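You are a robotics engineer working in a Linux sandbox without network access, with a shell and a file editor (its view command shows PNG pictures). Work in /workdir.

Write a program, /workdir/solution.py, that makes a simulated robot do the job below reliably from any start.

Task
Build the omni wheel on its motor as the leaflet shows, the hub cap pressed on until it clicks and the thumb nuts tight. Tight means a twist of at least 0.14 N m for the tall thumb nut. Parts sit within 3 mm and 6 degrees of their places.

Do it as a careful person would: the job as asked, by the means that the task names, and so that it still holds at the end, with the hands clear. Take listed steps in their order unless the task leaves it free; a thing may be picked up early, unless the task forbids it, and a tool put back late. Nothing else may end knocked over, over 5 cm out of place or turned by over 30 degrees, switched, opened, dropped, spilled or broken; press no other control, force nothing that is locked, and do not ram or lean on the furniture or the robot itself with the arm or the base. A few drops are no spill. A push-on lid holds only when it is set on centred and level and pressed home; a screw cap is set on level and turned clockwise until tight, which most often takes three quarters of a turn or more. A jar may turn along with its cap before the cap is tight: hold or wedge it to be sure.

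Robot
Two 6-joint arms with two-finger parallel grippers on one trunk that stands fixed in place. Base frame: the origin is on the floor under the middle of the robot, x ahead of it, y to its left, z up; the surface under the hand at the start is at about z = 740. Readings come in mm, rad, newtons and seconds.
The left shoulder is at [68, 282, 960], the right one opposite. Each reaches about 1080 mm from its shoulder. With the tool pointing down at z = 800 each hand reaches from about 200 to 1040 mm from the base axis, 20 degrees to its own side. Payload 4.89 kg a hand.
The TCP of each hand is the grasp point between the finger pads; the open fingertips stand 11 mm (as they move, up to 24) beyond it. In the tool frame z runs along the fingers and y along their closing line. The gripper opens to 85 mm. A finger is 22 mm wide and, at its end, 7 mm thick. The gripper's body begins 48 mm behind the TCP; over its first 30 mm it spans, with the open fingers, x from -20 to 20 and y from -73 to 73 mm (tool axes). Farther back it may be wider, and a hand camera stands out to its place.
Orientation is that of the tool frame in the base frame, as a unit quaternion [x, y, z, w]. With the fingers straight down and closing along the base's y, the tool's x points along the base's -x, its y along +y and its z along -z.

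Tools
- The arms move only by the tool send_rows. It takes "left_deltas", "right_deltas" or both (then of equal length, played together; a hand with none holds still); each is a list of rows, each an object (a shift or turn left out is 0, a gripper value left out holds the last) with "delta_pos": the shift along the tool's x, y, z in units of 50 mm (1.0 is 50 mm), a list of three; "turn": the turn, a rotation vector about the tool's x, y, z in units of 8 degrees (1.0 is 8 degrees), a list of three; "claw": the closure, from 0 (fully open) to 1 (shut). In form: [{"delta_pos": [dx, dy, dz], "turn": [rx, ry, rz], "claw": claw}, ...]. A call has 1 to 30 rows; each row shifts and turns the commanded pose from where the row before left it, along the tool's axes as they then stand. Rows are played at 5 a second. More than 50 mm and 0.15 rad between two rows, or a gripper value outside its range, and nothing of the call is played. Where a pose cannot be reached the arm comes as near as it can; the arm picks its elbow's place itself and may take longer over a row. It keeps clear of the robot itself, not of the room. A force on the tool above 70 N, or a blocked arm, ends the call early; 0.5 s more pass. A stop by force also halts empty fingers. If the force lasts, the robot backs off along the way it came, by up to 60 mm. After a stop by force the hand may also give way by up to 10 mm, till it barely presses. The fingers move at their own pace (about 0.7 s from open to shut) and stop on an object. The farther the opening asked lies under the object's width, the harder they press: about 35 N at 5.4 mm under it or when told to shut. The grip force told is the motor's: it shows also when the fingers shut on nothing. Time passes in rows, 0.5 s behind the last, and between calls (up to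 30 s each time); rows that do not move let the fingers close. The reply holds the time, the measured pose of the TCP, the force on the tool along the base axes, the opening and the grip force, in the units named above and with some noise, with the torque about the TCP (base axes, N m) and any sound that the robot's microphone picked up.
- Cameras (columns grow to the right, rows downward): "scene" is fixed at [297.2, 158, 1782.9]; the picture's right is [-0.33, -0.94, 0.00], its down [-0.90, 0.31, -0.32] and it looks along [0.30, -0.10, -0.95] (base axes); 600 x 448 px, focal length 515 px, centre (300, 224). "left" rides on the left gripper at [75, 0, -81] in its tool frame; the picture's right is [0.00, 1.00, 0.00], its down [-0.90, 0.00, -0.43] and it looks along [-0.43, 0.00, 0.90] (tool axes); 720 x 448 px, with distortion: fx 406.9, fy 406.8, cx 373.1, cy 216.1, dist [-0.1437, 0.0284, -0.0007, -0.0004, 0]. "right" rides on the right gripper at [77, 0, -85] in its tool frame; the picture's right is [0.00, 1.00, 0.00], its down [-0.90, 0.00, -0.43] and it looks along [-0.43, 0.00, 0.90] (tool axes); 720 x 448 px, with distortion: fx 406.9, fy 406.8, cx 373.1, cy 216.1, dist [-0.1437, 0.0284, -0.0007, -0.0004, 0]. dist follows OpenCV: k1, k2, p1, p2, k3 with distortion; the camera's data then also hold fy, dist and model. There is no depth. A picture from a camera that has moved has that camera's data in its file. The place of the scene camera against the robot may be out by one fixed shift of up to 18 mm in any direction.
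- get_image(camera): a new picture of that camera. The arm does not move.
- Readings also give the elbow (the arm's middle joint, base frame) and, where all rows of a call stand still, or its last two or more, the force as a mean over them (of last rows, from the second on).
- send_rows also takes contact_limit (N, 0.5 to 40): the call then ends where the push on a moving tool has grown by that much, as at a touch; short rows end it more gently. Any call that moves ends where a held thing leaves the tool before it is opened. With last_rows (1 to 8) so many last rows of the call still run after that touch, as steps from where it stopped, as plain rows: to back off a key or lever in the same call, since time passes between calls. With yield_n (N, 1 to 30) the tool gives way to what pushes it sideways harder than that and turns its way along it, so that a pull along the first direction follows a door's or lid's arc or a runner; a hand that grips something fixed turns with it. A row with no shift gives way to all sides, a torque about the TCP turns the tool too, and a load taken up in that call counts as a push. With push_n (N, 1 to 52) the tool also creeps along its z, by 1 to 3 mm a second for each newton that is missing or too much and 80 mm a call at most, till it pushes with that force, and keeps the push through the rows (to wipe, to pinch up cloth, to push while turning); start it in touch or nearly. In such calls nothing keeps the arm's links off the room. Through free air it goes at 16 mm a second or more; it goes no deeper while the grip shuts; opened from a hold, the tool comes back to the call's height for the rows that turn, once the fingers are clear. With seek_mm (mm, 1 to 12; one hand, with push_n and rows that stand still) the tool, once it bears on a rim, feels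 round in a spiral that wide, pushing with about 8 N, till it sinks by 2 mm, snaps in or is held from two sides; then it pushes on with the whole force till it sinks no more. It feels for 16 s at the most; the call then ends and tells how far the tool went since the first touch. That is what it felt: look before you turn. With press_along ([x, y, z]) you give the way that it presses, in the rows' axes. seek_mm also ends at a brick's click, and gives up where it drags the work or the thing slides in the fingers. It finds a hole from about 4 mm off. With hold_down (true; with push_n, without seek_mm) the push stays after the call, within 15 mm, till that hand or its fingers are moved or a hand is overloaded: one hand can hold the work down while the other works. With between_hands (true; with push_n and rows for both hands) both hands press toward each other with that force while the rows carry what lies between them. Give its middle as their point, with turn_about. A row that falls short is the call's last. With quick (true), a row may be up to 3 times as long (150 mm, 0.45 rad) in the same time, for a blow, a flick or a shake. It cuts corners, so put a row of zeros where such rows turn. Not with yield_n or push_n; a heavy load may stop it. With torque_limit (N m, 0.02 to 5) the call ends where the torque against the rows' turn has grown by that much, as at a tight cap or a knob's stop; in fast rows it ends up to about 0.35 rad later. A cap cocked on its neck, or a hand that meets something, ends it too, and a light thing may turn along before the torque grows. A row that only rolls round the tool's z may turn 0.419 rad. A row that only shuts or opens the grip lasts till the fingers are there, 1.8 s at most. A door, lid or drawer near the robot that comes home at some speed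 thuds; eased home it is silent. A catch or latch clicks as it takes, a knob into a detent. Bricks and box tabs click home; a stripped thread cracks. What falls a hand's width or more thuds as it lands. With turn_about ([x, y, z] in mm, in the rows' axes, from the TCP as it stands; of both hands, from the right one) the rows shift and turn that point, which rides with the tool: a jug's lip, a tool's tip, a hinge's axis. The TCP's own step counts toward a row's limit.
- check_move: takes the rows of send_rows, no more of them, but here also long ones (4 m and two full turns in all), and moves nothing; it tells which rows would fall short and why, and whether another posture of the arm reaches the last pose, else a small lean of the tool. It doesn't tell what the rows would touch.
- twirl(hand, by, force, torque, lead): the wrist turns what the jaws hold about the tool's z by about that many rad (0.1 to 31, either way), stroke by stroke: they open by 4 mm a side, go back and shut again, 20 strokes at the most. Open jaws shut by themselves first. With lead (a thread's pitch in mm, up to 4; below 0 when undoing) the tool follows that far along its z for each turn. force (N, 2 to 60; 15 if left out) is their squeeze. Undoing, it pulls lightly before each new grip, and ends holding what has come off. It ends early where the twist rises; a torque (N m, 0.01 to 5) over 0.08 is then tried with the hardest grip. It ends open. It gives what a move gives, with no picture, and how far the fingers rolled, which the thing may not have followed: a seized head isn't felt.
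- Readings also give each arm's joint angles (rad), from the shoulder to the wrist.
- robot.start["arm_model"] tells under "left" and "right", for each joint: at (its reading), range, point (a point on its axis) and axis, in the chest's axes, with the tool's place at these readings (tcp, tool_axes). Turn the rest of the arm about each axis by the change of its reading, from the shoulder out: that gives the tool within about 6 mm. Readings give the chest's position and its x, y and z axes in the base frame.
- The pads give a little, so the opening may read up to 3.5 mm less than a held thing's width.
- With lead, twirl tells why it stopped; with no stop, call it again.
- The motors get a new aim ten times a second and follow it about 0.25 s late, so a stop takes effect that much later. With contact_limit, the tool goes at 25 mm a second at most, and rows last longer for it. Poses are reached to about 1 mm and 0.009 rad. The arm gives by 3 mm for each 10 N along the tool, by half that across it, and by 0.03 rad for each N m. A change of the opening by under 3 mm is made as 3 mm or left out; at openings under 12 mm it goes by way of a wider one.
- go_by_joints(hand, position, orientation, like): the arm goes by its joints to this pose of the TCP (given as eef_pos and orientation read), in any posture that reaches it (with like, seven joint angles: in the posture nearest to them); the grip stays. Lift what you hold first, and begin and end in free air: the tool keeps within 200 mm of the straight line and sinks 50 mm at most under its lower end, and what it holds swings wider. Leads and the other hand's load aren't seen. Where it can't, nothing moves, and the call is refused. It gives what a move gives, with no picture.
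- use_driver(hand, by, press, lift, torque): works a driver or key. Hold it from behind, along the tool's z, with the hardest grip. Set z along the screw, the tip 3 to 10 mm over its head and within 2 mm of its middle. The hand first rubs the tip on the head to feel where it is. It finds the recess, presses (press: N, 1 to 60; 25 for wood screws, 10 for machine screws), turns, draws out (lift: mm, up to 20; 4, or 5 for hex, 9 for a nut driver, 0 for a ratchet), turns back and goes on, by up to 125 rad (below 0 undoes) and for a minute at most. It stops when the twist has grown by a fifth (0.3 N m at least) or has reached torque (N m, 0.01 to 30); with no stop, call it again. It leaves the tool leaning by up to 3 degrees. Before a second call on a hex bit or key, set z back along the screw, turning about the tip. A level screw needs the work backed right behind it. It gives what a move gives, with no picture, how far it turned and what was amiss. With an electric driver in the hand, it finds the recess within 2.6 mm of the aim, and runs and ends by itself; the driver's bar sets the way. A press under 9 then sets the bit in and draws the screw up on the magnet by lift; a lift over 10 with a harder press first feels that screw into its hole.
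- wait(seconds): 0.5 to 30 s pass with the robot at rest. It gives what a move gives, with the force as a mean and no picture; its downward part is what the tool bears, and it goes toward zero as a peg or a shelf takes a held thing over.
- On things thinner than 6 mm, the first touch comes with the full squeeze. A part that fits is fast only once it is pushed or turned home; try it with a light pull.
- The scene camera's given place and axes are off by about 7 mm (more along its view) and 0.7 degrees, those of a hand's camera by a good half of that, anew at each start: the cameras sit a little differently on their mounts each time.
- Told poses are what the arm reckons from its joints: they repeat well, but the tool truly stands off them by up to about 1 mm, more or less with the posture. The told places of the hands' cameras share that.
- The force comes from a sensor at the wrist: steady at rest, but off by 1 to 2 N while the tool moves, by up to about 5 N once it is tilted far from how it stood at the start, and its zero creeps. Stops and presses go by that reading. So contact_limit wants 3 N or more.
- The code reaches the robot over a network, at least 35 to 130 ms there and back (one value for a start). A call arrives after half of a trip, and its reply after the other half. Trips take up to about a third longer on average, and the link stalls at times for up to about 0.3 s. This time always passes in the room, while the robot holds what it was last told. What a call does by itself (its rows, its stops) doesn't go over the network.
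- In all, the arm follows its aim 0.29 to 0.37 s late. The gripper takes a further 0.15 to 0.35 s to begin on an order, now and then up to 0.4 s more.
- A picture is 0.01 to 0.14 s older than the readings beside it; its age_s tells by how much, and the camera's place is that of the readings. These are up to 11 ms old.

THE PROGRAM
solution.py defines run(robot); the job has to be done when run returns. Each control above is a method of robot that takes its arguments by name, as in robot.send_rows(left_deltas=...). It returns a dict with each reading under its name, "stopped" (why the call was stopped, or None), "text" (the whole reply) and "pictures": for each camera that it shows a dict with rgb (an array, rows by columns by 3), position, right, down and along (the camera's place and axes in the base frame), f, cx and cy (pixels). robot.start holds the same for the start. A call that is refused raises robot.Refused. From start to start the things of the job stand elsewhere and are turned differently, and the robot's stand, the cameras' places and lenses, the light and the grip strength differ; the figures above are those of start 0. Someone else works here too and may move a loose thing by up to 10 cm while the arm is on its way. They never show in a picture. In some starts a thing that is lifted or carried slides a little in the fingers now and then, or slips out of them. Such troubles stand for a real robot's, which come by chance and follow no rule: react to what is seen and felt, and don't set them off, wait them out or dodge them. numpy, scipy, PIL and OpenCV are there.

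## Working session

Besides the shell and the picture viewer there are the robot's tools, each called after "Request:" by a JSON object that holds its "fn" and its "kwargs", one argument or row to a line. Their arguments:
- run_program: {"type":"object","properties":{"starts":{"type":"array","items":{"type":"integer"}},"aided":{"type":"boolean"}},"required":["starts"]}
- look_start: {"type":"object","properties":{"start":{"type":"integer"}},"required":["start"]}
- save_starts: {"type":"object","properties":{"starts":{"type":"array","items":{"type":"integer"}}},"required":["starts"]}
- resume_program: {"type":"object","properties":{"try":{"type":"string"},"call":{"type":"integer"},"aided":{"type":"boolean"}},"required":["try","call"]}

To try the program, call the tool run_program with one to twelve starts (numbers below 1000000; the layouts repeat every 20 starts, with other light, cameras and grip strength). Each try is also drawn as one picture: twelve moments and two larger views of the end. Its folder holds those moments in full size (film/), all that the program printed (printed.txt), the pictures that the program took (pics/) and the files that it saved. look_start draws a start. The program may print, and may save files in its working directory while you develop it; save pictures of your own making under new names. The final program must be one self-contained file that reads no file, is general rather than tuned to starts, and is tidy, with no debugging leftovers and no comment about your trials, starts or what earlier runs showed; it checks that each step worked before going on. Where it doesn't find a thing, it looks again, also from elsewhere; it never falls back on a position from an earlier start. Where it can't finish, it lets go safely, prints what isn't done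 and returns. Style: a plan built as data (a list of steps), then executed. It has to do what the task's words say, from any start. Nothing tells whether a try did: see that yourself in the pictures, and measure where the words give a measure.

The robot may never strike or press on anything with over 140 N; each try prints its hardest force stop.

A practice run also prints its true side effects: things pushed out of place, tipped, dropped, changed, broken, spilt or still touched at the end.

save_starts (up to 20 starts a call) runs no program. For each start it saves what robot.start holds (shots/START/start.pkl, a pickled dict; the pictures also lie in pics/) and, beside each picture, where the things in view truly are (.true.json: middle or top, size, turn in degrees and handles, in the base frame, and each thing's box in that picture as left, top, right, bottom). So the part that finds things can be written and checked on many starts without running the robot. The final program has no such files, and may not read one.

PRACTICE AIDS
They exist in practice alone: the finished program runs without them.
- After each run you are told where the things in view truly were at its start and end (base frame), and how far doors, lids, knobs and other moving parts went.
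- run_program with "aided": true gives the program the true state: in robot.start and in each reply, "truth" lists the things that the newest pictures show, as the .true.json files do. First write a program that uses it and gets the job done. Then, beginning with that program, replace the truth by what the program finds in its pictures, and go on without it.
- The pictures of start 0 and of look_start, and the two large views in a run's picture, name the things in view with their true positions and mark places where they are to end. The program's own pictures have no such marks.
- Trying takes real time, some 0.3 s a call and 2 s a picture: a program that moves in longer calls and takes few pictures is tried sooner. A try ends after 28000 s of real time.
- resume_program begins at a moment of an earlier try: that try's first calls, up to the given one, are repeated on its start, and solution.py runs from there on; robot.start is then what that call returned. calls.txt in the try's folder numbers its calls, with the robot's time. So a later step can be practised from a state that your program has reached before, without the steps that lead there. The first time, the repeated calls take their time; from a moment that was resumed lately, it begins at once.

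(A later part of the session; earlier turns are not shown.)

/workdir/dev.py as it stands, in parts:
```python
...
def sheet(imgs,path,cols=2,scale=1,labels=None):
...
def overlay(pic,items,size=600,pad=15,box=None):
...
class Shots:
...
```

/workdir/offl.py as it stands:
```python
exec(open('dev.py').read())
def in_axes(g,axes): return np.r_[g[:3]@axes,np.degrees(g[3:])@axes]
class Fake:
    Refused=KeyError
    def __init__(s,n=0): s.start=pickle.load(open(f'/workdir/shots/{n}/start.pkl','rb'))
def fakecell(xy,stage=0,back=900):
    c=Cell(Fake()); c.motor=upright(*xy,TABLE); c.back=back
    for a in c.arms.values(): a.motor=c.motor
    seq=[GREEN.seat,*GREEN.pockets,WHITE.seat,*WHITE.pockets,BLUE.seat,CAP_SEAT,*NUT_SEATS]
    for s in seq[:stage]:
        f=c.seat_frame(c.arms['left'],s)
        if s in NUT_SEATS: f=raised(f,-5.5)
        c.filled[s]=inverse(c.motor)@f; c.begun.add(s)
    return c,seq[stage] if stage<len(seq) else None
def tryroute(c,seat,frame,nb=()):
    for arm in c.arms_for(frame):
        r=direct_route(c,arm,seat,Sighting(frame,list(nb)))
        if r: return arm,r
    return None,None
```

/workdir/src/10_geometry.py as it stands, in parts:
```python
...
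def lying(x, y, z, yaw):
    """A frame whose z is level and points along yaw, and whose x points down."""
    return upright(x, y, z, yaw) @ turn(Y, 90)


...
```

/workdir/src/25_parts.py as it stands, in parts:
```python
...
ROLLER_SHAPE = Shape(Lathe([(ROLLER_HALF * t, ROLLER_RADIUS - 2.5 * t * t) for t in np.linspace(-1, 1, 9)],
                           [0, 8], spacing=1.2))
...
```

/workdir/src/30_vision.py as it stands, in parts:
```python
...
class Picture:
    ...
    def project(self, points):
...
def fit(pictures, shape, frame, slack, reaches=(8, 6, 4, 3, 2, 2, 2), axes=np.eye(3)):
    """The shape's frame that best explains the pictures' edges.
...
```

```bash
cd /workdir && cat > tmp/c9.py <<'E'
exec(open('offl.py').read())
import re
num=lambda t:np.array([float(x) for x in re.findall(r'-?\d+\.?\d*',t)])
def things(S,p):
    t=S.S[p][0]['truth']; return t['things'] if isinstance(t,dict) else t
ims=[]
for s,ps,xy in ((45,(44,45),(667,40,827)),(42,(42,43),(585,143,827)),(58,(57,58),(586,36,827)),(44,(61,62),None),(40,(29,30),None),(54,(42,43),None)):
    S=Shots(f'014_start{s}')
    for p in ps:
        pic=S[p]; rs=[x for x in things(S,p) if 'roller' in x['name']]
        x=min(rs,key=lambda x:np.linalg.norm(pic.project(np.array(x['centre']))-pic.centre))
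        F=lying(*x['centre'],x['yaw']+90); F=fit([pic],ROLLER_SHAPE,F,(.5,.5,.5,1,1,1),(3,2,2))
        ims.append(overlay(pic,[(ROLLER_SHAPE,F)],size=400,box=(*pic.project(F[:3,3]),150)))
sheet(ims,'tmp/o.png',cols=4)
E
python3 tmp/c9.py; grep -h "seated roller" runs/014_start*/printed.txt | awk '{print $NF}' | sort -n | tr '\n' ' '
```

```text
0.39 0.39 0.4 0.41 0.47 0.47 0.48 0.49 0.51 0.51 0.52 0.52 0.52 0.54 0.54 0.55 0.56 0.56 0.58 0.59 0.59 0.6 0.61 0.62 0.62 0.63 0.63 0.64 0.64 0.64 0.65 0.65 0.65 0.67 0.68 0.68 0.69 0.69 0.69 0.69 0.7 0.71 0.71 0.71 0.72 0.72 0.72 0.72 0.72 0.72 0.72 0.73 0.73 0.74 0.74 0.74 0.74 0.75 0.75 0.75 0.75 0.75 0.75 0.75 0.76 0.76 0.76 0.76 0.77 0.77 0.78 0.78 0.79 0.8 0.8 0.8 0.8 0.8 0.8 0.81 0.81 0.82 0.82 0.82 0.82 0.82 0.83 0.83 0.83 0.84 0.84 0.84 0.84 0.84 0.84 0.84 0.85 0.85 0.85 0.85 0.86 0.86 0.86 0.86 0.86 0.86 0.86 0.87 0.87 0.87 0.88 0.88 0.88 0.89 0.89 0.89 0.89 0.89 0.89 0.89 0.91 0.92 0.93 0.93 0.93 0.94 0.94 0.94 0.95 0.95 0.95 0.95 0.98 0.98 0.98 0.98 
```

View /workdir/tmp/o.png

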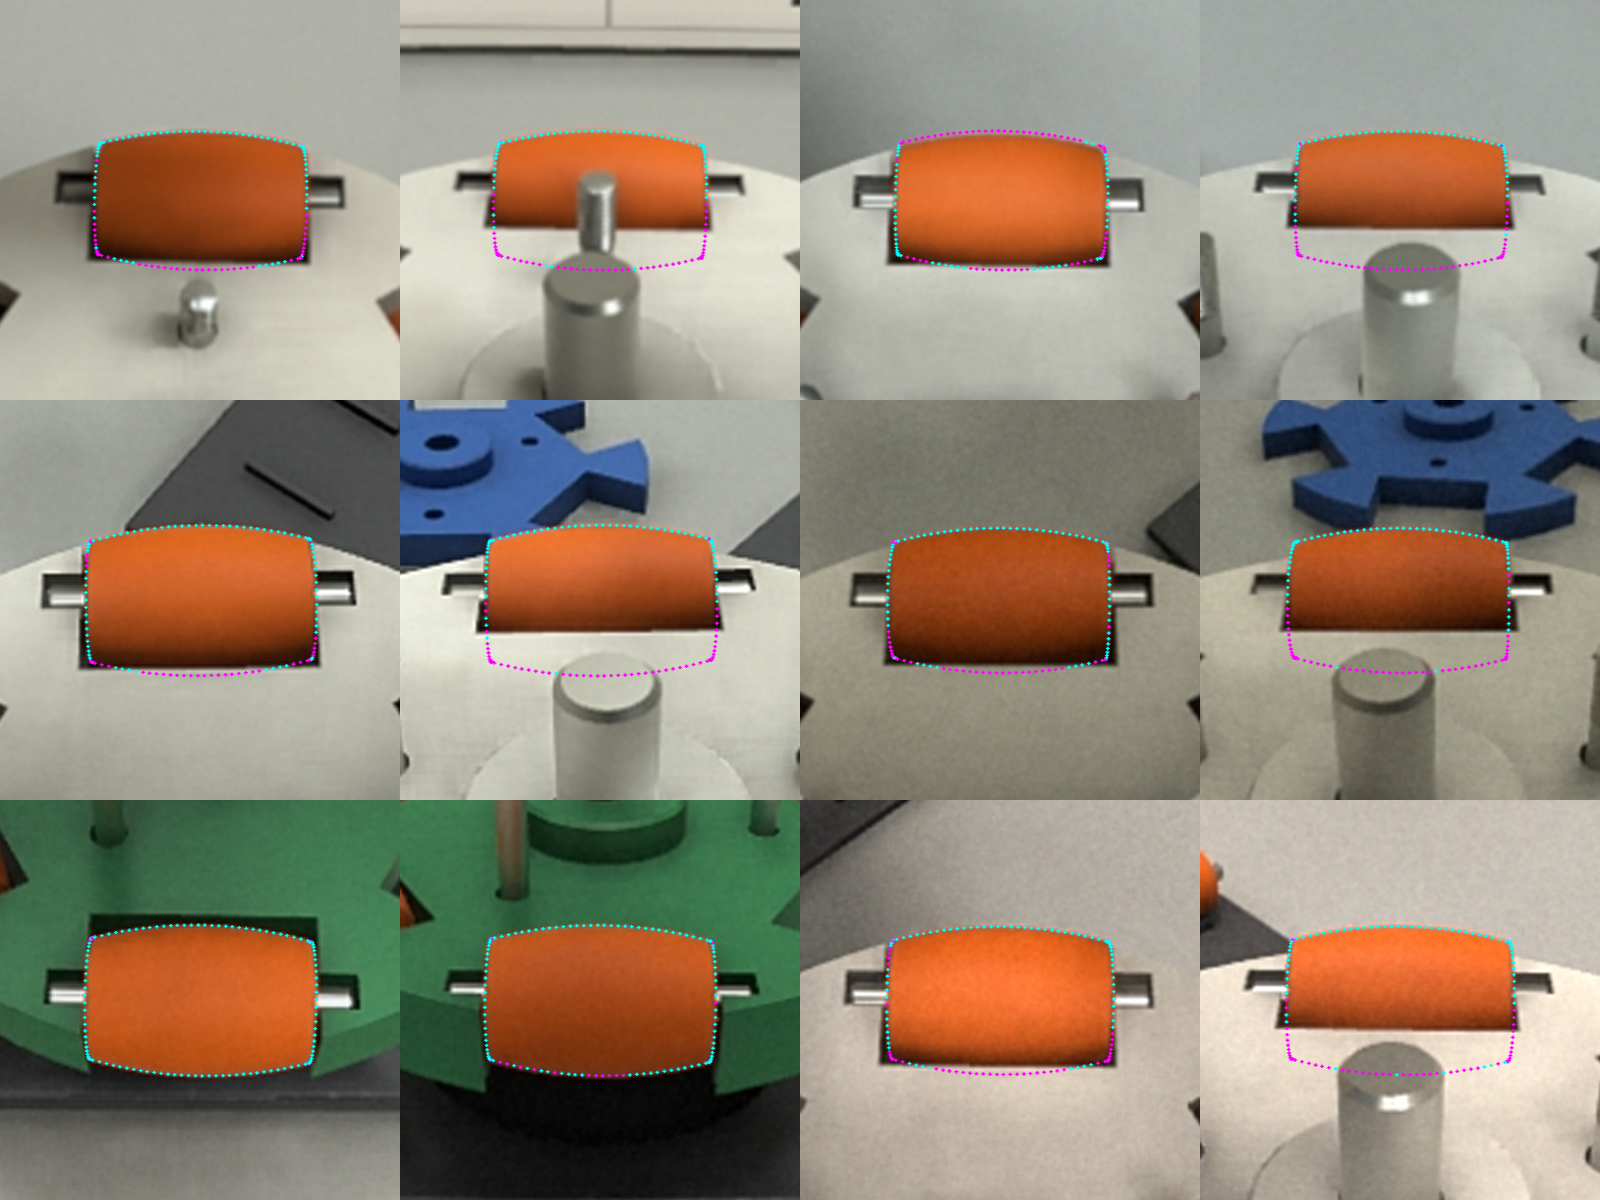

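```bash
cd /workdir && wc -l src/* && cat src/10_geometry.py src/20_shapes.py src/25_parts.py
```

```text
  106 src/10_geometry.py
   85 src/20_shapes.py
   45 src/25_parts.py
  188 src/30_vision.py
   95 src/40_finders.py
  110 src/45_kinds.py
  184 src/50_arm.py
  142 src/60_cell.py
   89 src/65_calibrate.py
  241 src/70_fetch.py
  199 src/80_steps.py
   65 src/90_plan.py
 1549 total
"""Builds the omni wheel on its motor.

Parts are found by fitting their known edges to the pictures of the hands' cameras. Each is carried
low to its seat, looked at in the fingers, lowered by touch and looked at again. PLAN, at the end,
lists the steps. Lengths are in mm and angles in degrees; a frame is a 4 x 4 matrix.
"""

import collections
import functools
import itertools
import re

import cv2
import numpy as np
from scipy import ndimage, optimize
from scipy.spatial.transform import Rotation

# ---------------------------------------------------------------- frames

X, Y, Z = np.eye(3)


def shift(x=0.0, y=0.0, z=0.0):
    frame = np.eye(4)
    frame[:3, 3] = x, y, z
    return frame


def turn(axis, degrees):
    frame = np.eye(4)
    frame[:3, :3] = Rotation.from_rotvec(np.radians(degrees) * axis).as_matrix()
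    return frame


def inverse(frame):
    return np.linalg.inv(frame)


def carry(frame, points):
    return np.asarray(points, float) @ frame[:3, :3].T + frame[:3, 3]


def nudge(frame, step):
    """The frame moved by step[:3] and turned about its own origin by step[3:], in base axes."""
    moved = frame.copy()
    moved[:3, :3] = Rotation.from_rotvec(step[3:]).as_matrix() @ frame[:3, :3]
    moved[:3, 3] += step[:3]
    return moved


def gap(frame, goal):
    """The step that nudges the frame onto the goal."""
    spin = Rotation.from_matrix(goal[:3, :3] @ frame[:3, :3].T).as_rotvec()
    return np.r_[goal[:3, 3] - frame[:3, 3], spin]


def heading(vector):
    return np.degrees(np.arctan2(vector[1], vector[0]))


def wrap(degrees, period=360.0):
    return (degrees + period / 2) % period - period / 2


def lean(frame):
    """Degrees between the frame's z and straight up."""
    return angle_between(frame[:3, 2], Z)


def standing(frame):
    """Whether the frame's z is more upright, or upside down, than level."""
    return abs(frame[2, 2]) > 0.7


def raised(frame, rise):
    return shift(z=rise) @ frame


def upright(x, y, z, yaw=0.0):
    return shift(x, y, z) @ turn(Z, yaw)


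def lying(x, y, z, yaw):
    """A frame whose z is level and points along yaw, and whose x points down."""
    return upright(x, y, z, yaw) @ turn(Y, 90)


def polar(radius, degrees, z=0.0):
    angle = np.radians(degrees)
    return np.stack(np.broadcast_arrays(radius * np.cos(angle), radius * np.sin(angle), z), -1)


def unit(vectors):
    return vectors / np.maximum(np.linalg.norm(vectors, axis=-1, keepdims=True), 1e-9)


def angle_between(a, b):
    return np.degrees(np.arccos(np.clip(unit(a) @ unit(b), -1, 1)))


def apart(a, b):
    """Level distance between two frames or points."""
    a, b = (np.asarray(v)[:2, 3] if np.ndim(v) == 2 else np.asarray(v)[:2] for v in (a, b))
    return float(np.hypot(*(a - b)))


# ---------------------------------------------------------------- shapes of the parts (mm)

class Lathe:
    """A body of revolution about z: a profile of (z, radius), with visible rims at some corners."""

    def __init__(self, profile, rims, at=(0, 0, 0), sides=True, spacing=2.0):
        self.z, self.r = np.array(profile, float).T
        self.rims, self.at, self.sides, self.spacing = rims, np.array(at, float), sides, spacing

    def edges(self, eye):
        found = [ring(self.r[i], self.at + self.z[i] * Z, self.spacing) for i in self.rims]
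        eye = eye - self.at
        for z0, z1, r0, r1 in zip(self.z, self.z[1:], self.r, self.r[1:]):
            if not self.sides or z1 - z0 < 1.5 * self.spacing:
                continue
            slope = (r1 - r0) / (z1 - z0)
            z = np.arange(z0 + self.spacing / 2, z1 - self.spacing / 4, self.spacing)
            cosine = (r0 + slope * (eye[2] - z0)) / max(np.hypot(*eye[:2]), 1e-6)
            if abs(cosine) < 0.98:
                for side in (-1, 1):
                    angle = heading(eye) + side * np.degrees(np.arccos(cosine))
                    points = self.at + polar(r0 + slope * (z - z0), angle, z)
                    found.append((points, np.tile(unit(polar(slope, angle, 1.0)), (len(z), 1))))
        return found

    def holds(self, points):
        x, y, z = np.moveaxis(points - self.at, -1, 0)
        within = (z > self.z[0] + 0.1) & (z < self.z[-1] - 0.1)
        return within & (np.hypot(x, y) < np.interp(z, self.z, self.r) - 0.2)


class Lines:
    """Edges that are the same from everywhere and hide nothing."""

    def __init__(self, *pieces):
        self.pieces = list(pieces)

    def edges(self, eye):
        return self.pieces

    def holds(self, points):
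        return np.zeros(points.shape[:-1], bool)


class Screen:
    """Another part, at its frame, that only hides things."""

    def __init__(self, shape, frame):
        self.body, self.back = shape.members[0], inverse(frame)

    def holds(self, points):
        return self.body.holds(carry(self.back, points))


class Shape:
    def __init__(self, *members, screens=()):
        self.members, self.screens = members, tuple(screens)

    def behind(self, screens):
        return Shape(*self.members, screens=self.screens + tuple(screens))

    def edges(self, eye):
        """Points and directions of the edges that can be seen from the eye, in the shape's frame."""
        pieces = [piece for member in self.members for piece in member.edges(eye)]
        points, tangents = (np.concatenate(column) for column in zip(*pieces))
        sight = points[:, None] + unit(eye - points)[:, None] * np.arange(0.7, 90, 1.5)[:, None]
        hidden = np.zeros(len(points), bool)
        for body in self.members + self.screens:
            hidden |= body.holds(sight).any(axis=1)
        return points[~hidden], tangents[~hidden]


def ring(radius, centre, spacing=2.0, start=0.0, end=360.0):
    count = max(3, int(np.radians(end - start) * radius / spacing))
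    angles = start + (np.arange(count) + 0.5) * (end - start) / count
    return np.asarray(centre, float) + polar(radius, angles), polar(1.0, angles + 90)


def line(a, b, frame=np.eye(4), spacing=2.0):
    a, b = carry(frame, [a, b])
    count = max(1, int(np.linalg.norm(b - a) / spacing) - 1)
    share = (np.arange(count) + 1.0) / (count + 1)
    return a + share[:, None] * (b - a), np.tile(unit(b - a), (count, 1))


TABLE = 740.0
PLATE_TOP, FLANGE_TOP, STUD_TOP, SHAFT_TOP = 9.0, 45.5, 109.8, 119.8
STUD_RING, STUD_ANGLES = 35.0, (0, 120, 240)
RIM, POCKET_FLOOR, POCKET_HALF = 73.4, 47.55, 19.95
ROLLER_RING, NOTCH_HALF, NOTCH_END, NOTCH_SINK = 62.0, 3.3, 26.6, 3.5
HOLE_RADIUS, BORE_RADIUS, BOSS_RADIUS, BOSS_HEIGHT = 3.28, 6.23, 18.0, 9.05
ROLLER_RADIUS, ROLLER_HALF, AXLE_RADIUS, RACK_HEIGHT = 12.95, 18.8, 2.7, 17.8
CAP_RADIUS, CAP_HALF, CAP_DEPTH = 11.9, 6.6, 7.5
NUT_HALF, HEAD_RADIUS, HEAD_HALF, FOOT_RADIUS, NUT_LEAD_IN = 16.1, 10.5, 5.6, 9.55, 2.3


def disc_shape(face, first_pocket, notched):
    """A disc's top outline, holes and boss; its x axis points at a stud hole."""
    pieces = [ring(HOLE_RADIUS, polar(STUD_RING, angle, face), 1.0) for angle in STUD_ANGLES]
    pieces.append(ring(BORE_RADIUS, (face + BOSS_HEIGHT) * Z, 1.2))
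    mouth = np.degrees(np.arcsin(POCKET_HALF / RIM))
    wall = [(POCKET_FLOOR, POCKET_HALF), (np.sqrt(RIM ** 2 - POCKET_HALF ** 2), POCKET_HALF)]
    if notched:
        near, far = ROLLER_RING - NOTCH_HALF, ROLLER_RING + NOTCH_HALF
        wall[1:1] = [(near, POCKET_HALF), (near, NOTCH_END), (far, NOTCH_END), (far, POCKET_HALF)]
    for angle in first_pocket + 60 * np.arange(6):
        pocket = upright(0, 0, face, angle)
        pieces.append(ring(RIM, face * Z, 2.5, angle + mouth + 1, angle + 59 - mouth))
        pieces.append(line((POCKET_FLOOR, -POCKET_HALF, 0), (POCKET_FLOOR, POCKET_HALF, 0), pocket, 2.5))
        pieces += [line((a[0], side * a[1], 0), (b[0], side * b[1], 0), pocket)
                   for a, b in zip(wall, wall[1:]) for side in (-1, 1)]
    return Shape(Lathe([(face, BOSS_RADIUS), (face + BOSS_HEIGHT, BOSS_RADIUS)], [], sides=False), Lines(*pieces))


SHAFT = Lathe([(FLANGE_TOP, 5.95), (SHAFT_TOP - 1.5, 5.95), (SHAFT_TOP, 5.0)], [2])
STUDS = Shape(*[Lathe([(FLANGE_TOP, 2.85), (STUD_TOP, 2.85)], [1], polar(STUD_RING, angle))
                for angle in STUD_ANGLES], screens=[SHAFT])
MOTOR = Shape(Lines(*[line((62, -58, PLATE_TOP), (62, 58, PLATE_TOP), turn(Z, 90 * side), 3) for side in range(4)]),
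              Lines(*[ring(3.8, polar(50 * np.sqrt(2), 45 + 90 * side, 15.5), 1.2) for side in range(4)]),
              Lathe([(10, 44), (38, 44), (38.01, 41.7), (FLANGE_TOP, 41.7)], [3], sides=False), SHAFT)

ROLLER_SHAPE = Shape(Lathe([(ROLLER_HALF * t, ROLLER_RADIUS - 2.5 * t * t) for t in np.linspace(-1, 1, 9)],
                           [0, 8], spacing=1.2))
CAP_SHAPE = Shape(Lathe([(-CAP_HALF, CAP_RADIUS), (CAP_HALF - 2, CAP_RADIUS), (CAP_HALF, 10.0)], [0, 2], spacing=1.2))
NUT_SHAPE = Shape(Lathe([(-NUT_HALF, FOOT_RADIUS), (2.6 - NUT_HALF, FOOT_RADIUS), (2.61 - NUT_HALF, 6.35),
                         (NUT_HALF - 2 * HEAD_HALF - 0.01, 6.35), (NUT_HALF - 2 * HEAD_HALF, HEAD_RADIUS),
                         (NUT_HALF - 0.85, HEAD_RADIUS), (NUT_HALF, 9.9)], [0, 1, 4, 5, 6], spacing=1.2),
                  Lines(ring(3.05, NUT_HALF * Z, 1.2), ring(3.05, -NUT_HALF * Z, 1.2)))
```

```bash
cd /workdir && cat src/30_vision.py src/40_finders.py src/45_kinds.py
```

```text
# ---------------------------------------------------------------- pictures and fitting

WIDE = (12, 10, 8, 6, 4, 3, 2, 2, 2)


class Picture:
    """A picture with its camera's frame; a hand's picture also knows where its fingers are."""

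    def __init__(self, data, tool=None, width=None, mount=np.eye(4)):
        self.rgb = np.asarray(data["rgb"], np.float32)
        self.soft = cv2.GaussianBlur(self.rgb, (0, 0), 0.7)
        self.focal = np.array([data["f"], data.get("fy", data["f"])], float)
        self.centre = np.array([data["cx"], data["cy"]], float)
        self.dist = np.array(data.get("dist", np.zeros(5)), float)
        self.told = camera_frame(data)
        self.frame = self.told @ mount
        self.tool, self.width = tool, width

    @property
    def eye(self):
        return self.frame[:3, 3]

    def grain(self):
        """The doubled direction of each sharp edge, as a complex number of size one at the most."""
        across, down = (cv2.Sobel(self.soft, cv2.CV_32F, *order, scale=1 / 8) for order in ((1, 0), (0, 1)))
        doubled = ((across + 1j * down) ** 2).mean(-1)
        size = np.sqrt(np.abs(doubled)) + 1e-3
        sharp = np.maximum(size - 0.8 * cv2.GaussianBlur(size, (0, 0), 2.0), 0)
        return ndimage.gaussian_filter(doubled / size ** 2 * sharp / (sharp + 1.0), 0.6)

    def project(self, points):
        local = (np.asarray(points, float) - self.eye) @ self.frame[:3, :3]
        depth = np.maximum(local[..., 2], 1.0)
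        x, y = (np.clip(local[..., i] / depth, -1.6, 1.6) for i in (0, 1))
        k1, k2, p1, p2, k3 = self.dist
        r2 = x * x + y * y
        scale = 1 + r2 * (k1 + r2 * (k2 + r2 * k3))
        u = x * scale + 2 * p1 * x * y + p2 * (r2 + 2 * x * x)
        v = y * scale + 2 * p2 * x * y + p1 * (r2 + 2 * y * y)
        return np.stack([u, v], -1) * self.focal + self.centre

    def sample(self, pixels, image=None):
        pixels = np.asarray(pixels, np.float32)
        image = self.soft if image is None else image
        return cv2.remap(image, pixels[..., 0], pixels[..., 1], cv2.INTER_CUBIC,
                         borderMode=cv2.BORDER_REPLICATE)

    def table_colour(self):
        """The middling colour of the picture's light, nearly grey parts."""
        pixels = self.soft[::6, ::6].reshape(-1, 3)
        pixels = pixels[np.ptp(pixels, axis=1) <= 0.25 * pixels.max(axis=1)]
        if len(pixels) < 100:
            return np.full(3, 150.0)
        brightness = pixels.mean(axis=1)
        return np.median(pixels[brightness > 0.6 * np.percentile(brightness, 85)], axis=0)

    def shows(self, points, margin=4):
        """Which points lie in the picture and are not behind a finger."""
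        pixels = self.project(points)
        inside = ((pixels > margin) & (pixels < np.array(self.rgb.shape[1::-1]) - 1 - margin)).all(-1)
        if self.tool is None:
            return inside
        into_tool = inverse(self.tool)
        eye = carry(into_tool, self.eye)
        way = carry(into_tool, points) - eye
        way = np.where(np.abs(way) < 1e-6, 1e-6, way)
        for low, high in finger_boxes(self.width):
            a, b = (low - eye) / way, (high - eye) / way
            enter, leave = np.minimum(a, b).max(-1), np.maximum(a, b).min(-1)
            inside &= ~((enter < leave) & (enter < 1) & (leave > 0))
        return inside


def camera_frame(data):
    frame = np.eye(4)
    axes = np.array([data["right"], data["down"], data["along"]], float).T
    frame[:3, :3] = Rotation.from_matrix(axes).as_matrix()
    frame[:3, 3] = data["position"]
    return frame


def fingertip(width):
    """How far the fingertips stand beyond the TCP at this opening."""
    return np.sqrt(57.5 ** 2 - (width / 2 - 5.5) ** 2) - 33.0


def finger_boxes(width):
    tip, half = fingertip(width), width / 2
    boxes = [((-12.5, half - 1.2, tip - 40), (12.5, half + 9, tip + 1.2)),
             ((-15.0, half + 5, tip - 45), (15.0, half + 22, tip - 10)),
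             ((-21.0, min(half, 12), -90), (21.0, 76, tip - 40))]
    mirrored = [((a[0], -b[1], a[2]), (b[0], -a[1], b[2])) for a, b in boxes]
    return [(np.array(a), np.array(b)) for a, b in boxes + mirrored]


def seen_edges(picture, shape, frame):
    """The shape's edge points in view, their pixels, the pixels' change per mm, and the edges' directions."""
    points, tangents = shape.edges(carry(inverse(frame), picture.eye))
    points, tangents = carry(frame, points), tangents @ frame[:3, :3].T
    seen = picture.shows(points)
    points, tangents = points[seen], tangents[seen]
    pixels = picture.project(points)
    slopes = np.stack([picture.project(points + 0.1 * axis) - pixels for axis in (X, Y, Z)], -1) / 0.1
    return points, pixels, slopes, unit(np.einsum("nij,nj->ni", slopes, tangents))


def slide(picture, shape, frame, reach, axes=(X, Y)):
    """Slides the shape by up to reach mm along two axes to where its edges match best; gives the merit too."""
    _, pixels, slopes, along = seen_edges(picture, shape, frame)
    if len(pixels) < 30:
        return 0.0, frame
    plane = np.transpose(axes)
    scale = slopes.mean(0) @ plane
    span = int(min(reach * np.abs(scale).max(), 60)) + 1
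    grain = np.pad(picture.grain, span)
    wanted = -(along[:, 0] - 1j * along[:, 1]) ** 2
    merit = sum((grain[v:v + 2 * span + 1, u:u + 2 * span + 1] * way).real
                for (u, v), way in zip(np.round(pixels).astype(int), wanted)) / len(pixels)
    down, across = np.unravel_index(merit.argmax(), merit.shape)
    step = np.linalg.lstsq(scale, [across - span, down - span], rcond=0.1)[0]
    return merit.max(), shift(*plane @ step) @ frame


def measure_edges(picture, shape, frame, reach):
    """Looks across each visible edge of the shape for the nearest strong step in the picture.

    Gives the edge points, the change of their offset per mm of shift, the offsets of the steps
    (pixels) and the strength of each step.
    """
    points, pixels, slopes, along = seen_edges(picture, shape, frame)
    if not len(points):
        return points, points, np.zeros(0), np.zeros(0)
    across = along[:, ::-1] * [-1, 1]
    offsets = np.arange(-reach - 1, reach + 1.01, 0.5)
    track = pixels[:, None] + offsets[:, None] * across[:, None]
    profile = sum(picture.sample(track + side * along[:, None]) for side in (-1.2, 0, 1.2)) / 3
    step = np.linalg.norm(profile[:, 2:] - profile[:, :-2], axis=-1) / np.sqrt(3)
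    offsets = offsets[1:-1]
    peak = (step[:, 1:-1] >= step[:, :-2]) & (step[:, 1:-1] > step[:, 2:])
    merit = np.sqrt(step[:, 1:-1]) * peak * np.exp(-0.5 * (offsets[1:-1] / reach) ** 2)
    best, rows = merit.argmax(axis=1) + 1, np.arange(len(points))
    before, top, after = (step[rows, best + i] for i in (-1, 0, 1))
    fine = 0.25 * (after - before) / np.maximum(2 * top - before - after, 1e-6)
    strength = np.where(peak.any(axis=1), top, 0.0)
    return points, np.einsum("ni,nij->nj", across, slopes), offsets[best] + np.clip(fine, -0.5, 0.5), strength


def edge_weights(offset, strength, reach):
    return np.clip((strength - 1.5) / 5, 0, 1) / (1 + (offset / max(0.45, reach / 4)) ** 2) ** 2


def agreement(pictures, shape, frame, near=1.0):
    """The share of the shape's visible edges that the pictures bear out to within near pixels."""
    marks = [measure_edges(picture, shape, frame, 1.5 + near)[2:] for picture in pictures]
    offset, strength = (np.concatenate(column) for column in zip(*marks))
    return np.sum((np.abs(offset) < near) & (strength > 2.5)) / max(len(offset), 40)


def fit(pictures, shape, frame, slack, reaches=(8, 6, 4, 3, 2, 2, 2), axes=np.eye(3)):
    """The shape's frame that best explains the pictures' edges.

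    slack tells how far it may stray from the given frame: along the axes and then about them.
    """
    start = frame
    springs = np.kron(np.eye(2), axes) / (np.asarray(slack, float) * np.repeat([1, np.radians(1)], 3))
    stiffness = springs @ springs.T
    for reach in reaches:
        rows, offsets, strengths = [], [], []
        for picture in pictures:
            points, slope, offset, strength = measure_edges(picture, shape, frame, reach)
            rows.append(np.c_[slope, np.cross(points - frame[:3, 3], slope)])
            offsets.append(offset)
            strengths.append(strength)
        rows, offset, strength = (np.concatenate(column) for column in (rows, offsets, strengths))
        step = np.zeros(6)
        for loose in (2, 1, 1):
            weighted = rows.T * edge_weights(offset - rows @ step, strength, reach * loose)
            step = np.linalg.solve(weighted @ rows + stiffness, weighted @ offset + stiffness @ gap(frame, start))
        frame = nudge(frame, step)
    return frame


def off_sight(picture, frame, other):
    """How far one frame lies beside the line of sight to the other."""
    return np.linalg.norm(np.cross(frame[:3, 3] - other[:3, 3], unit(other[:3, 3] - picture.eye)))


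# ---------------------------------------------------------------- rough finding

WORK_AREA = (230, 960, -560, 680)
HUES = {"orange": (17, 14, 0.55), "yellow": (47, 11, 0.5), "green": (140, 35, 0.3), "blue": (220, 16, 0.38)}


class Overhead:
    """What a picture shows of a level plane, at 1 mm a cell, with the table's colour taken out."""

    def __init__(self, picture, window, z):
        self.corner = np.array([window[0], window[2]], float)
        x, y = np.meshgrid(np.arange(*window[:2]), np.arange(*window[2:]), indexing="ij")
        points = np.stack([x, y, np.full(x.shape, z)], -1)
        shown = picture.shows(points[::3, ::3], margin=1)
        self.valid = shown.repeat(3, 0).repeat(3, 1)[:x.shape[0], :x.shape[1]]
        self.rgb = np.maximum(picture.sample(picture.project(points)), 1) / picture.table_colour()
        self.grey = self.rgb.mean(-1)

    def coloured(self, colour):
        hue, saturation, value = np.moveaxis(cv2.cvtColor(self.rgb.astype(np.float32), cv2.COLOR_RGB2HSV), -1, 0)
        if colour == "white":
            return self.valid & (saturation < 0.25) & (value > 0.7)
        middle, spread, least = HUES[colour]
        return self.valid & (np.abs(wrap(hue - middle)) < spread) & (saturation > least) & (value > 0.15)

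    def place(self, cell):
        return self.corner + cell


def window_about(point, reach):
    x, y = np.round(point[:2])
    return x - reach, x + reach, y - reach, y + reach


def ring_mean(image, inner, outer):
    distance = np.hypot(*np.mgrid[-outer:outer + 1, -outer:outer + 1])
    kernel = ((distance >= inner) & (distance <= outer)).astype(np.float32)
    return cv2.filter2D(image.astype(np.float32), -1, kernel / kernel.sum(), borderType=cv2.BORDER_REPLICATE)


def peaks(score, least, spacing, count):
    cells = np.argwhere((score == ndimage.maximum_filter(score, 2 * spacing + 1)) & (score > least))
    chosen = []
    for cell in sorted(cells, key=lambda cell: -score[tuple(cell)]):
        if len(chosen) < count and all(np.hypot(*(cell - other)) > spacing for other in chosen):
            chosen.append(cell)
    return chosen


def spot_motor(picture, window):
    """A bright round flange in a dark surround."""
    view = Overhead(picture, window, TABLE + FLANGE_TOP)
    bright, dark = view.valid & (view.grey > 0.6), view.valid & (view.grey < 0.55)
    score = ring_mean(bright, 8, 39) ** 2 * ring_mean(dark, 44, 52)
    return [upright(*view.place(cell), TABLE) for cell in peaks(score, 0.25, 50, 3)]


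def spot_disc(colour, thickness, picture, window, floor):
    """A dark bore and three dark holes in a face of that colour."""
    face = Overhead(picture, window, floor + thickness)
    boss = Overhead(picture, window, floor + thickness + BOSS_HEIGHT)
    bores = ring_mean(np.log(boss.grey), 8, 13) - ring_mean(np.log(boss.grey), 0, 4)
    bores *= boss.valid & (ring_mean(face.coloured(colour), 16, 44) > 0.55)
    holes = (ring_mean(np.log(face.grey), 5, 8) - ring_mean(np.log(face.grey), 0, 2)) * face.valid
    holes = ndimage.maximum_filter(np.clip(holes, 0, 0.6), 3)
    yaws, found = np.arange(-60, 60), []
    for cell in peaks(bores, 0.25, 10, 12):
        at = cell + polar(STUD_RING, yaws[:, None] + STUD_ANGLES)[..., :2]
        darkness = np.sqrt(ndimage.map_coordinates(holes, np.moveaxis(at, -1, 0), order=1)).sum(1)
        yaw = yaws[ndimage.gaussian_filter1d(darkness, 2, mode="wrap").argmax()]
        found.append((darkness.max() * min(bores[tuple(cell)], 1.0), upright(*face.place(cell), floor, yaw)))
    return [frame for _, frame in sorted(found, key=lambda entry: -entry[0])[:2]]


def spot_patches(colour, radius, picture, window, floor):
    """Patches of that colour that are as large as a thing of that radius."""
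    view = Overhead(picture, window, floor + radius)
    score = cv2.GaussianBlur(view.coloured(colour).astype(np.float32), (0, 0), 0.65 * radius)
    return [upright(*view.place(cell), floor) for cell in peaks(score, 0.5, int(1.4 * radius), 20)]


def spot_metal(picture, window, floor):
    """Small colourless patches with much detail in a plain surround."""
    view = Overhead(picture, window, floor + HEAD_RADIUS)
    tone = np.log(view.grey)
    detail = np.abs(cv2.GaussianBlur(tone, (0, 0), 1.0) - cv2.GaussianBlur(tone, (0, 0), 3.0))
    dark = cv2.morphologyEx((view.grey < 0.5).astype(np.uint8), cv2.MORPH_OPEN, np.ones((11, 11), np.uint8))
    gaudy = ndimage.binary_opening(np.ptp(view.rgb, axis=-1) > 0.3 * view.rgb.max(-1), iterations=2)
    plain = ~ndimage.binary_dilation(dark | gaudy | ~view.valid, iterations=7)
    detail = np.minimum(detail, 0.08) * plain
    score = ring_mean(detail, 0, 15) - 1.5 * ring_mean(detail, 24, 34)
    cells = peaks(score * (ring_mean(plain, 0, 10) > 0.7), 0.012, 22, 10)
    return [upright(*view.place(cell), floor) for cell in cells]


# ---------------------------------------------------------------- the kinds of part and their seats

# The fingers hold width, come down at opening, and reach beyond a point at z = at on the part's axis.
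# They shut on a round stretch of 2 * half in length or, with ends, on the two ends of the part.
Grip = collections.namedtuple("Grip", "width opening at half beyond ends")


class Kind:
    """A kind of loose part, with its axis along z.

    size is its radius and its lowest and highest z. rests are the ways in which it can rest on a
    floor, the usual one first. twins turn it so that it looks the same. It is seated with its first grip.
    """

    def __init__(self, name, shape, spot, size, rests, twins, grips):
        self.name, self.shape, self.spot, self.size = name, shape, spot, size
        self.rests, self.twins, self.grips = rests, twins, grips
        self.round = len(twins) > len(STUD_ANGLES)
        radius, low, high = size
        self.hull = np.concatenate([polar(radius, np.arange(0, 360, 20), z) for z in (low, high)])

    def posts(self, frame):
        """Upright cylinders (x, y, radius, top) that cover the part."""
        radius, low, high = self.size
        if standing(frame):
            return [(*frame[:2, 3], radius, carry(frame, self.hull)[:, 2].max())]
        along = max(high - radius, 0) * np.array([-Z, 0 * Z, Z])
        return [(x, y, radius, z + radius) for x, y, z in carry(frame, along)]

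    def rests_on_table(self, frame):
        return any(abs(frame[2, 3] - TABLE - rest[2, 3]) < 1 and abs(lean(frame) - lean(rest)) < 3
                   for rest in self.rests)


class Disc(Kind):
    def __init__(self, colour, face, level, first_pocket, notched):
        super().__init__(colour + " disc", disc_shape(face, first_pocket, notched),
                         functools.partial(spot_disc, colour, face), (RIM, 0, face + BOSS_HEIGHT),
                         [np.eye(4)], [turn(Z, angle) for angle in STUD_ANGLES],
                         [Grip(2 * BOSS_RADIUS, 50, face + BOSS_HEIGHT / 2, BOSS_HEIGHT / 2, 3.5, False)])
        self.face = face
        self.seat = Seat(self, shift(z=level), None, SHAFT_TOP - level, (-1.5, 1.5), 11)
        self.pockets = [Seat(ROLLER, turn(Z, first_pocket + 60 * n) @ lying(ROLLER_RING, 0, face - NOTCH_SINK, 90),
                             self, 14, (-2.5, 2.5), 2) for n in range(6 if notched else 0)]

    def posts(self, frame):
        x, y, z = frame[:3, 3]
        return [(x, y, RIM, z + self.face), (x, y, BOSS_RADIUS, z + self.face + BOSS_HEIGHT)]


class Seat:
    """Where a part belongs: a frame on the disc that bears it, or on the motor.

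    The part meets its seat entry mm above that frame, counts as seated within the heights of play,
    and may be put there by a hand that leans by up to lean degrees.
    """

    def __init__(self, kind, frame, disc, entry, play, lean):
        self.kind, self.frame, self.disc, self.entry, self.play, self.lean = kind, frame, disc, entry, play, lean


SPINS = [turn(Z, angle) for angle in range(0, 360, 15)]
FLIP = turn(X, 180)

ROLLER = Kind("roller", ROLLER_SHAPE, functools.partial(spot_patches, "orange", ROLLER_RADIUS),
              (ROLLER_RADIUS, -ROLLER_HALF, ROLLER_HALF),
              [lying(0, 0, RACK_HEIGHT, 0), lying(0, 0, ROLLER_RADIUS, 0)],
              SPINS + [FLIP @ spin for spin in SPINS],
              [Grip(2 * ROLLER_HALF, 45.5, 0, ROLLER_HALF, -AXLE_RADIUS - 0.4, True),
               Grip(2 * ROLLER_RADIUS, 38, 0, ROLLER_HALF, 5, False)])
CAP = Kind("hub cap", CAP_SHAPE, functools.partial(spot_patches, "yellow", CAP_RADIUS - 1),
           (CAP_RADIUS, -CAP_HALF, CAP_HALF),
           [shift(z=CAP_HALF), lying(0, 0, CAP_RADIUS, 0), shift(z=CAP_HALF) @ FLIP], SPINS,
           [Grip(2 * CAP_RADIUS, 38, 0, CAP_HALF, 4.1, False)])
NUT = Kind("thumb nut", NUT_SHAPE, spot_metal, (HEAD_RADIUS, -NUT_HALF, NUT_HALF),
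           [lying(0, 0, 10.0, 0) @ turn(Y, -2.5), shift(z=NUT_HALF), shift(z=NUT_HALF) @ FLIP], SPINS,
           [Grip(2 * HEAD_RADIUS, 34, NUT_HALF - HEAD_HALF, HEAD_HALF, 6, False),
            Grip(2 * NUT_HALF, 42, 0, NUT_HALF, 5, True)])

GREEN = Disc("green", 17.1, 45.9, 30, True)
WHITE = Disc("white", 27.2, 63.3, 0, True)
BLUE = Disc("blue", 11.8, 90.5, 0, False)
DISCS = (GREEN, WHITE, BLUE)

CAP_SEAT = Seat(CAP, shift(z=SHAFT_TOP - CAP_DEPTH + CAP_HALF), None, CAP_DEPTH, (-1.5, 4), 66)
NUT_SEATS = [Seat(NUT, shift(*polar(STUD_RING, angle, STUD_TOP - NUT_LEAD_IN + NUT_HALF)), None,
                  NUT_LEAD_IN, (-8, 1.3), 66) for angle in STUD_ANGLES]


def recognise(picture, kind, window, floors=(TABLE,), least=0.6):
    """The frames of the parts of that kind that the picture shows in the window, the surest first."""
    attitudes = [turn(Z, yaw) @ rest for rest in kind.rests
                 for yaw in ([0] if standing(rest) else range(0, 180 if kind is ROLLER else 360, 12))]
    found = []
    for floor in floors:
        for spot in kind.spot(picture, window, floor):
            guesses = [slide(picture, kind.shape, spot @ attitude, 12) for attitude in attitudes]
            guesses = [guess for _, guess in sorted(guesses, key=lambda entry: -entry[0])[:4]]
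            frames = [fit([picture], kind.shape, guess, (3, 3, 0.1, 0.3, 0.3, 8), (3, 2, 2, 2)) for guess in guesses]
            if len(floors) > 1:
                frames += [fit([picture], kind.shape, guess, (9, 9, 9, 12, 12, 12), WIDE) for guess in guesses]
            found.append(max(frames, key=lambda frame: slide(picture, kind.shape, frame, 0)[0]))
    shares = [agreement([picture], kind.shape, frame) for frame in found]
    chosen = []
    for index in np.argsort(shares)[::-1]:
        if shares[index] > least and all(off_sight(picture, found[index], other) > 8 for other in chosen):
            chosen.append(found[index])
    return chosen
```

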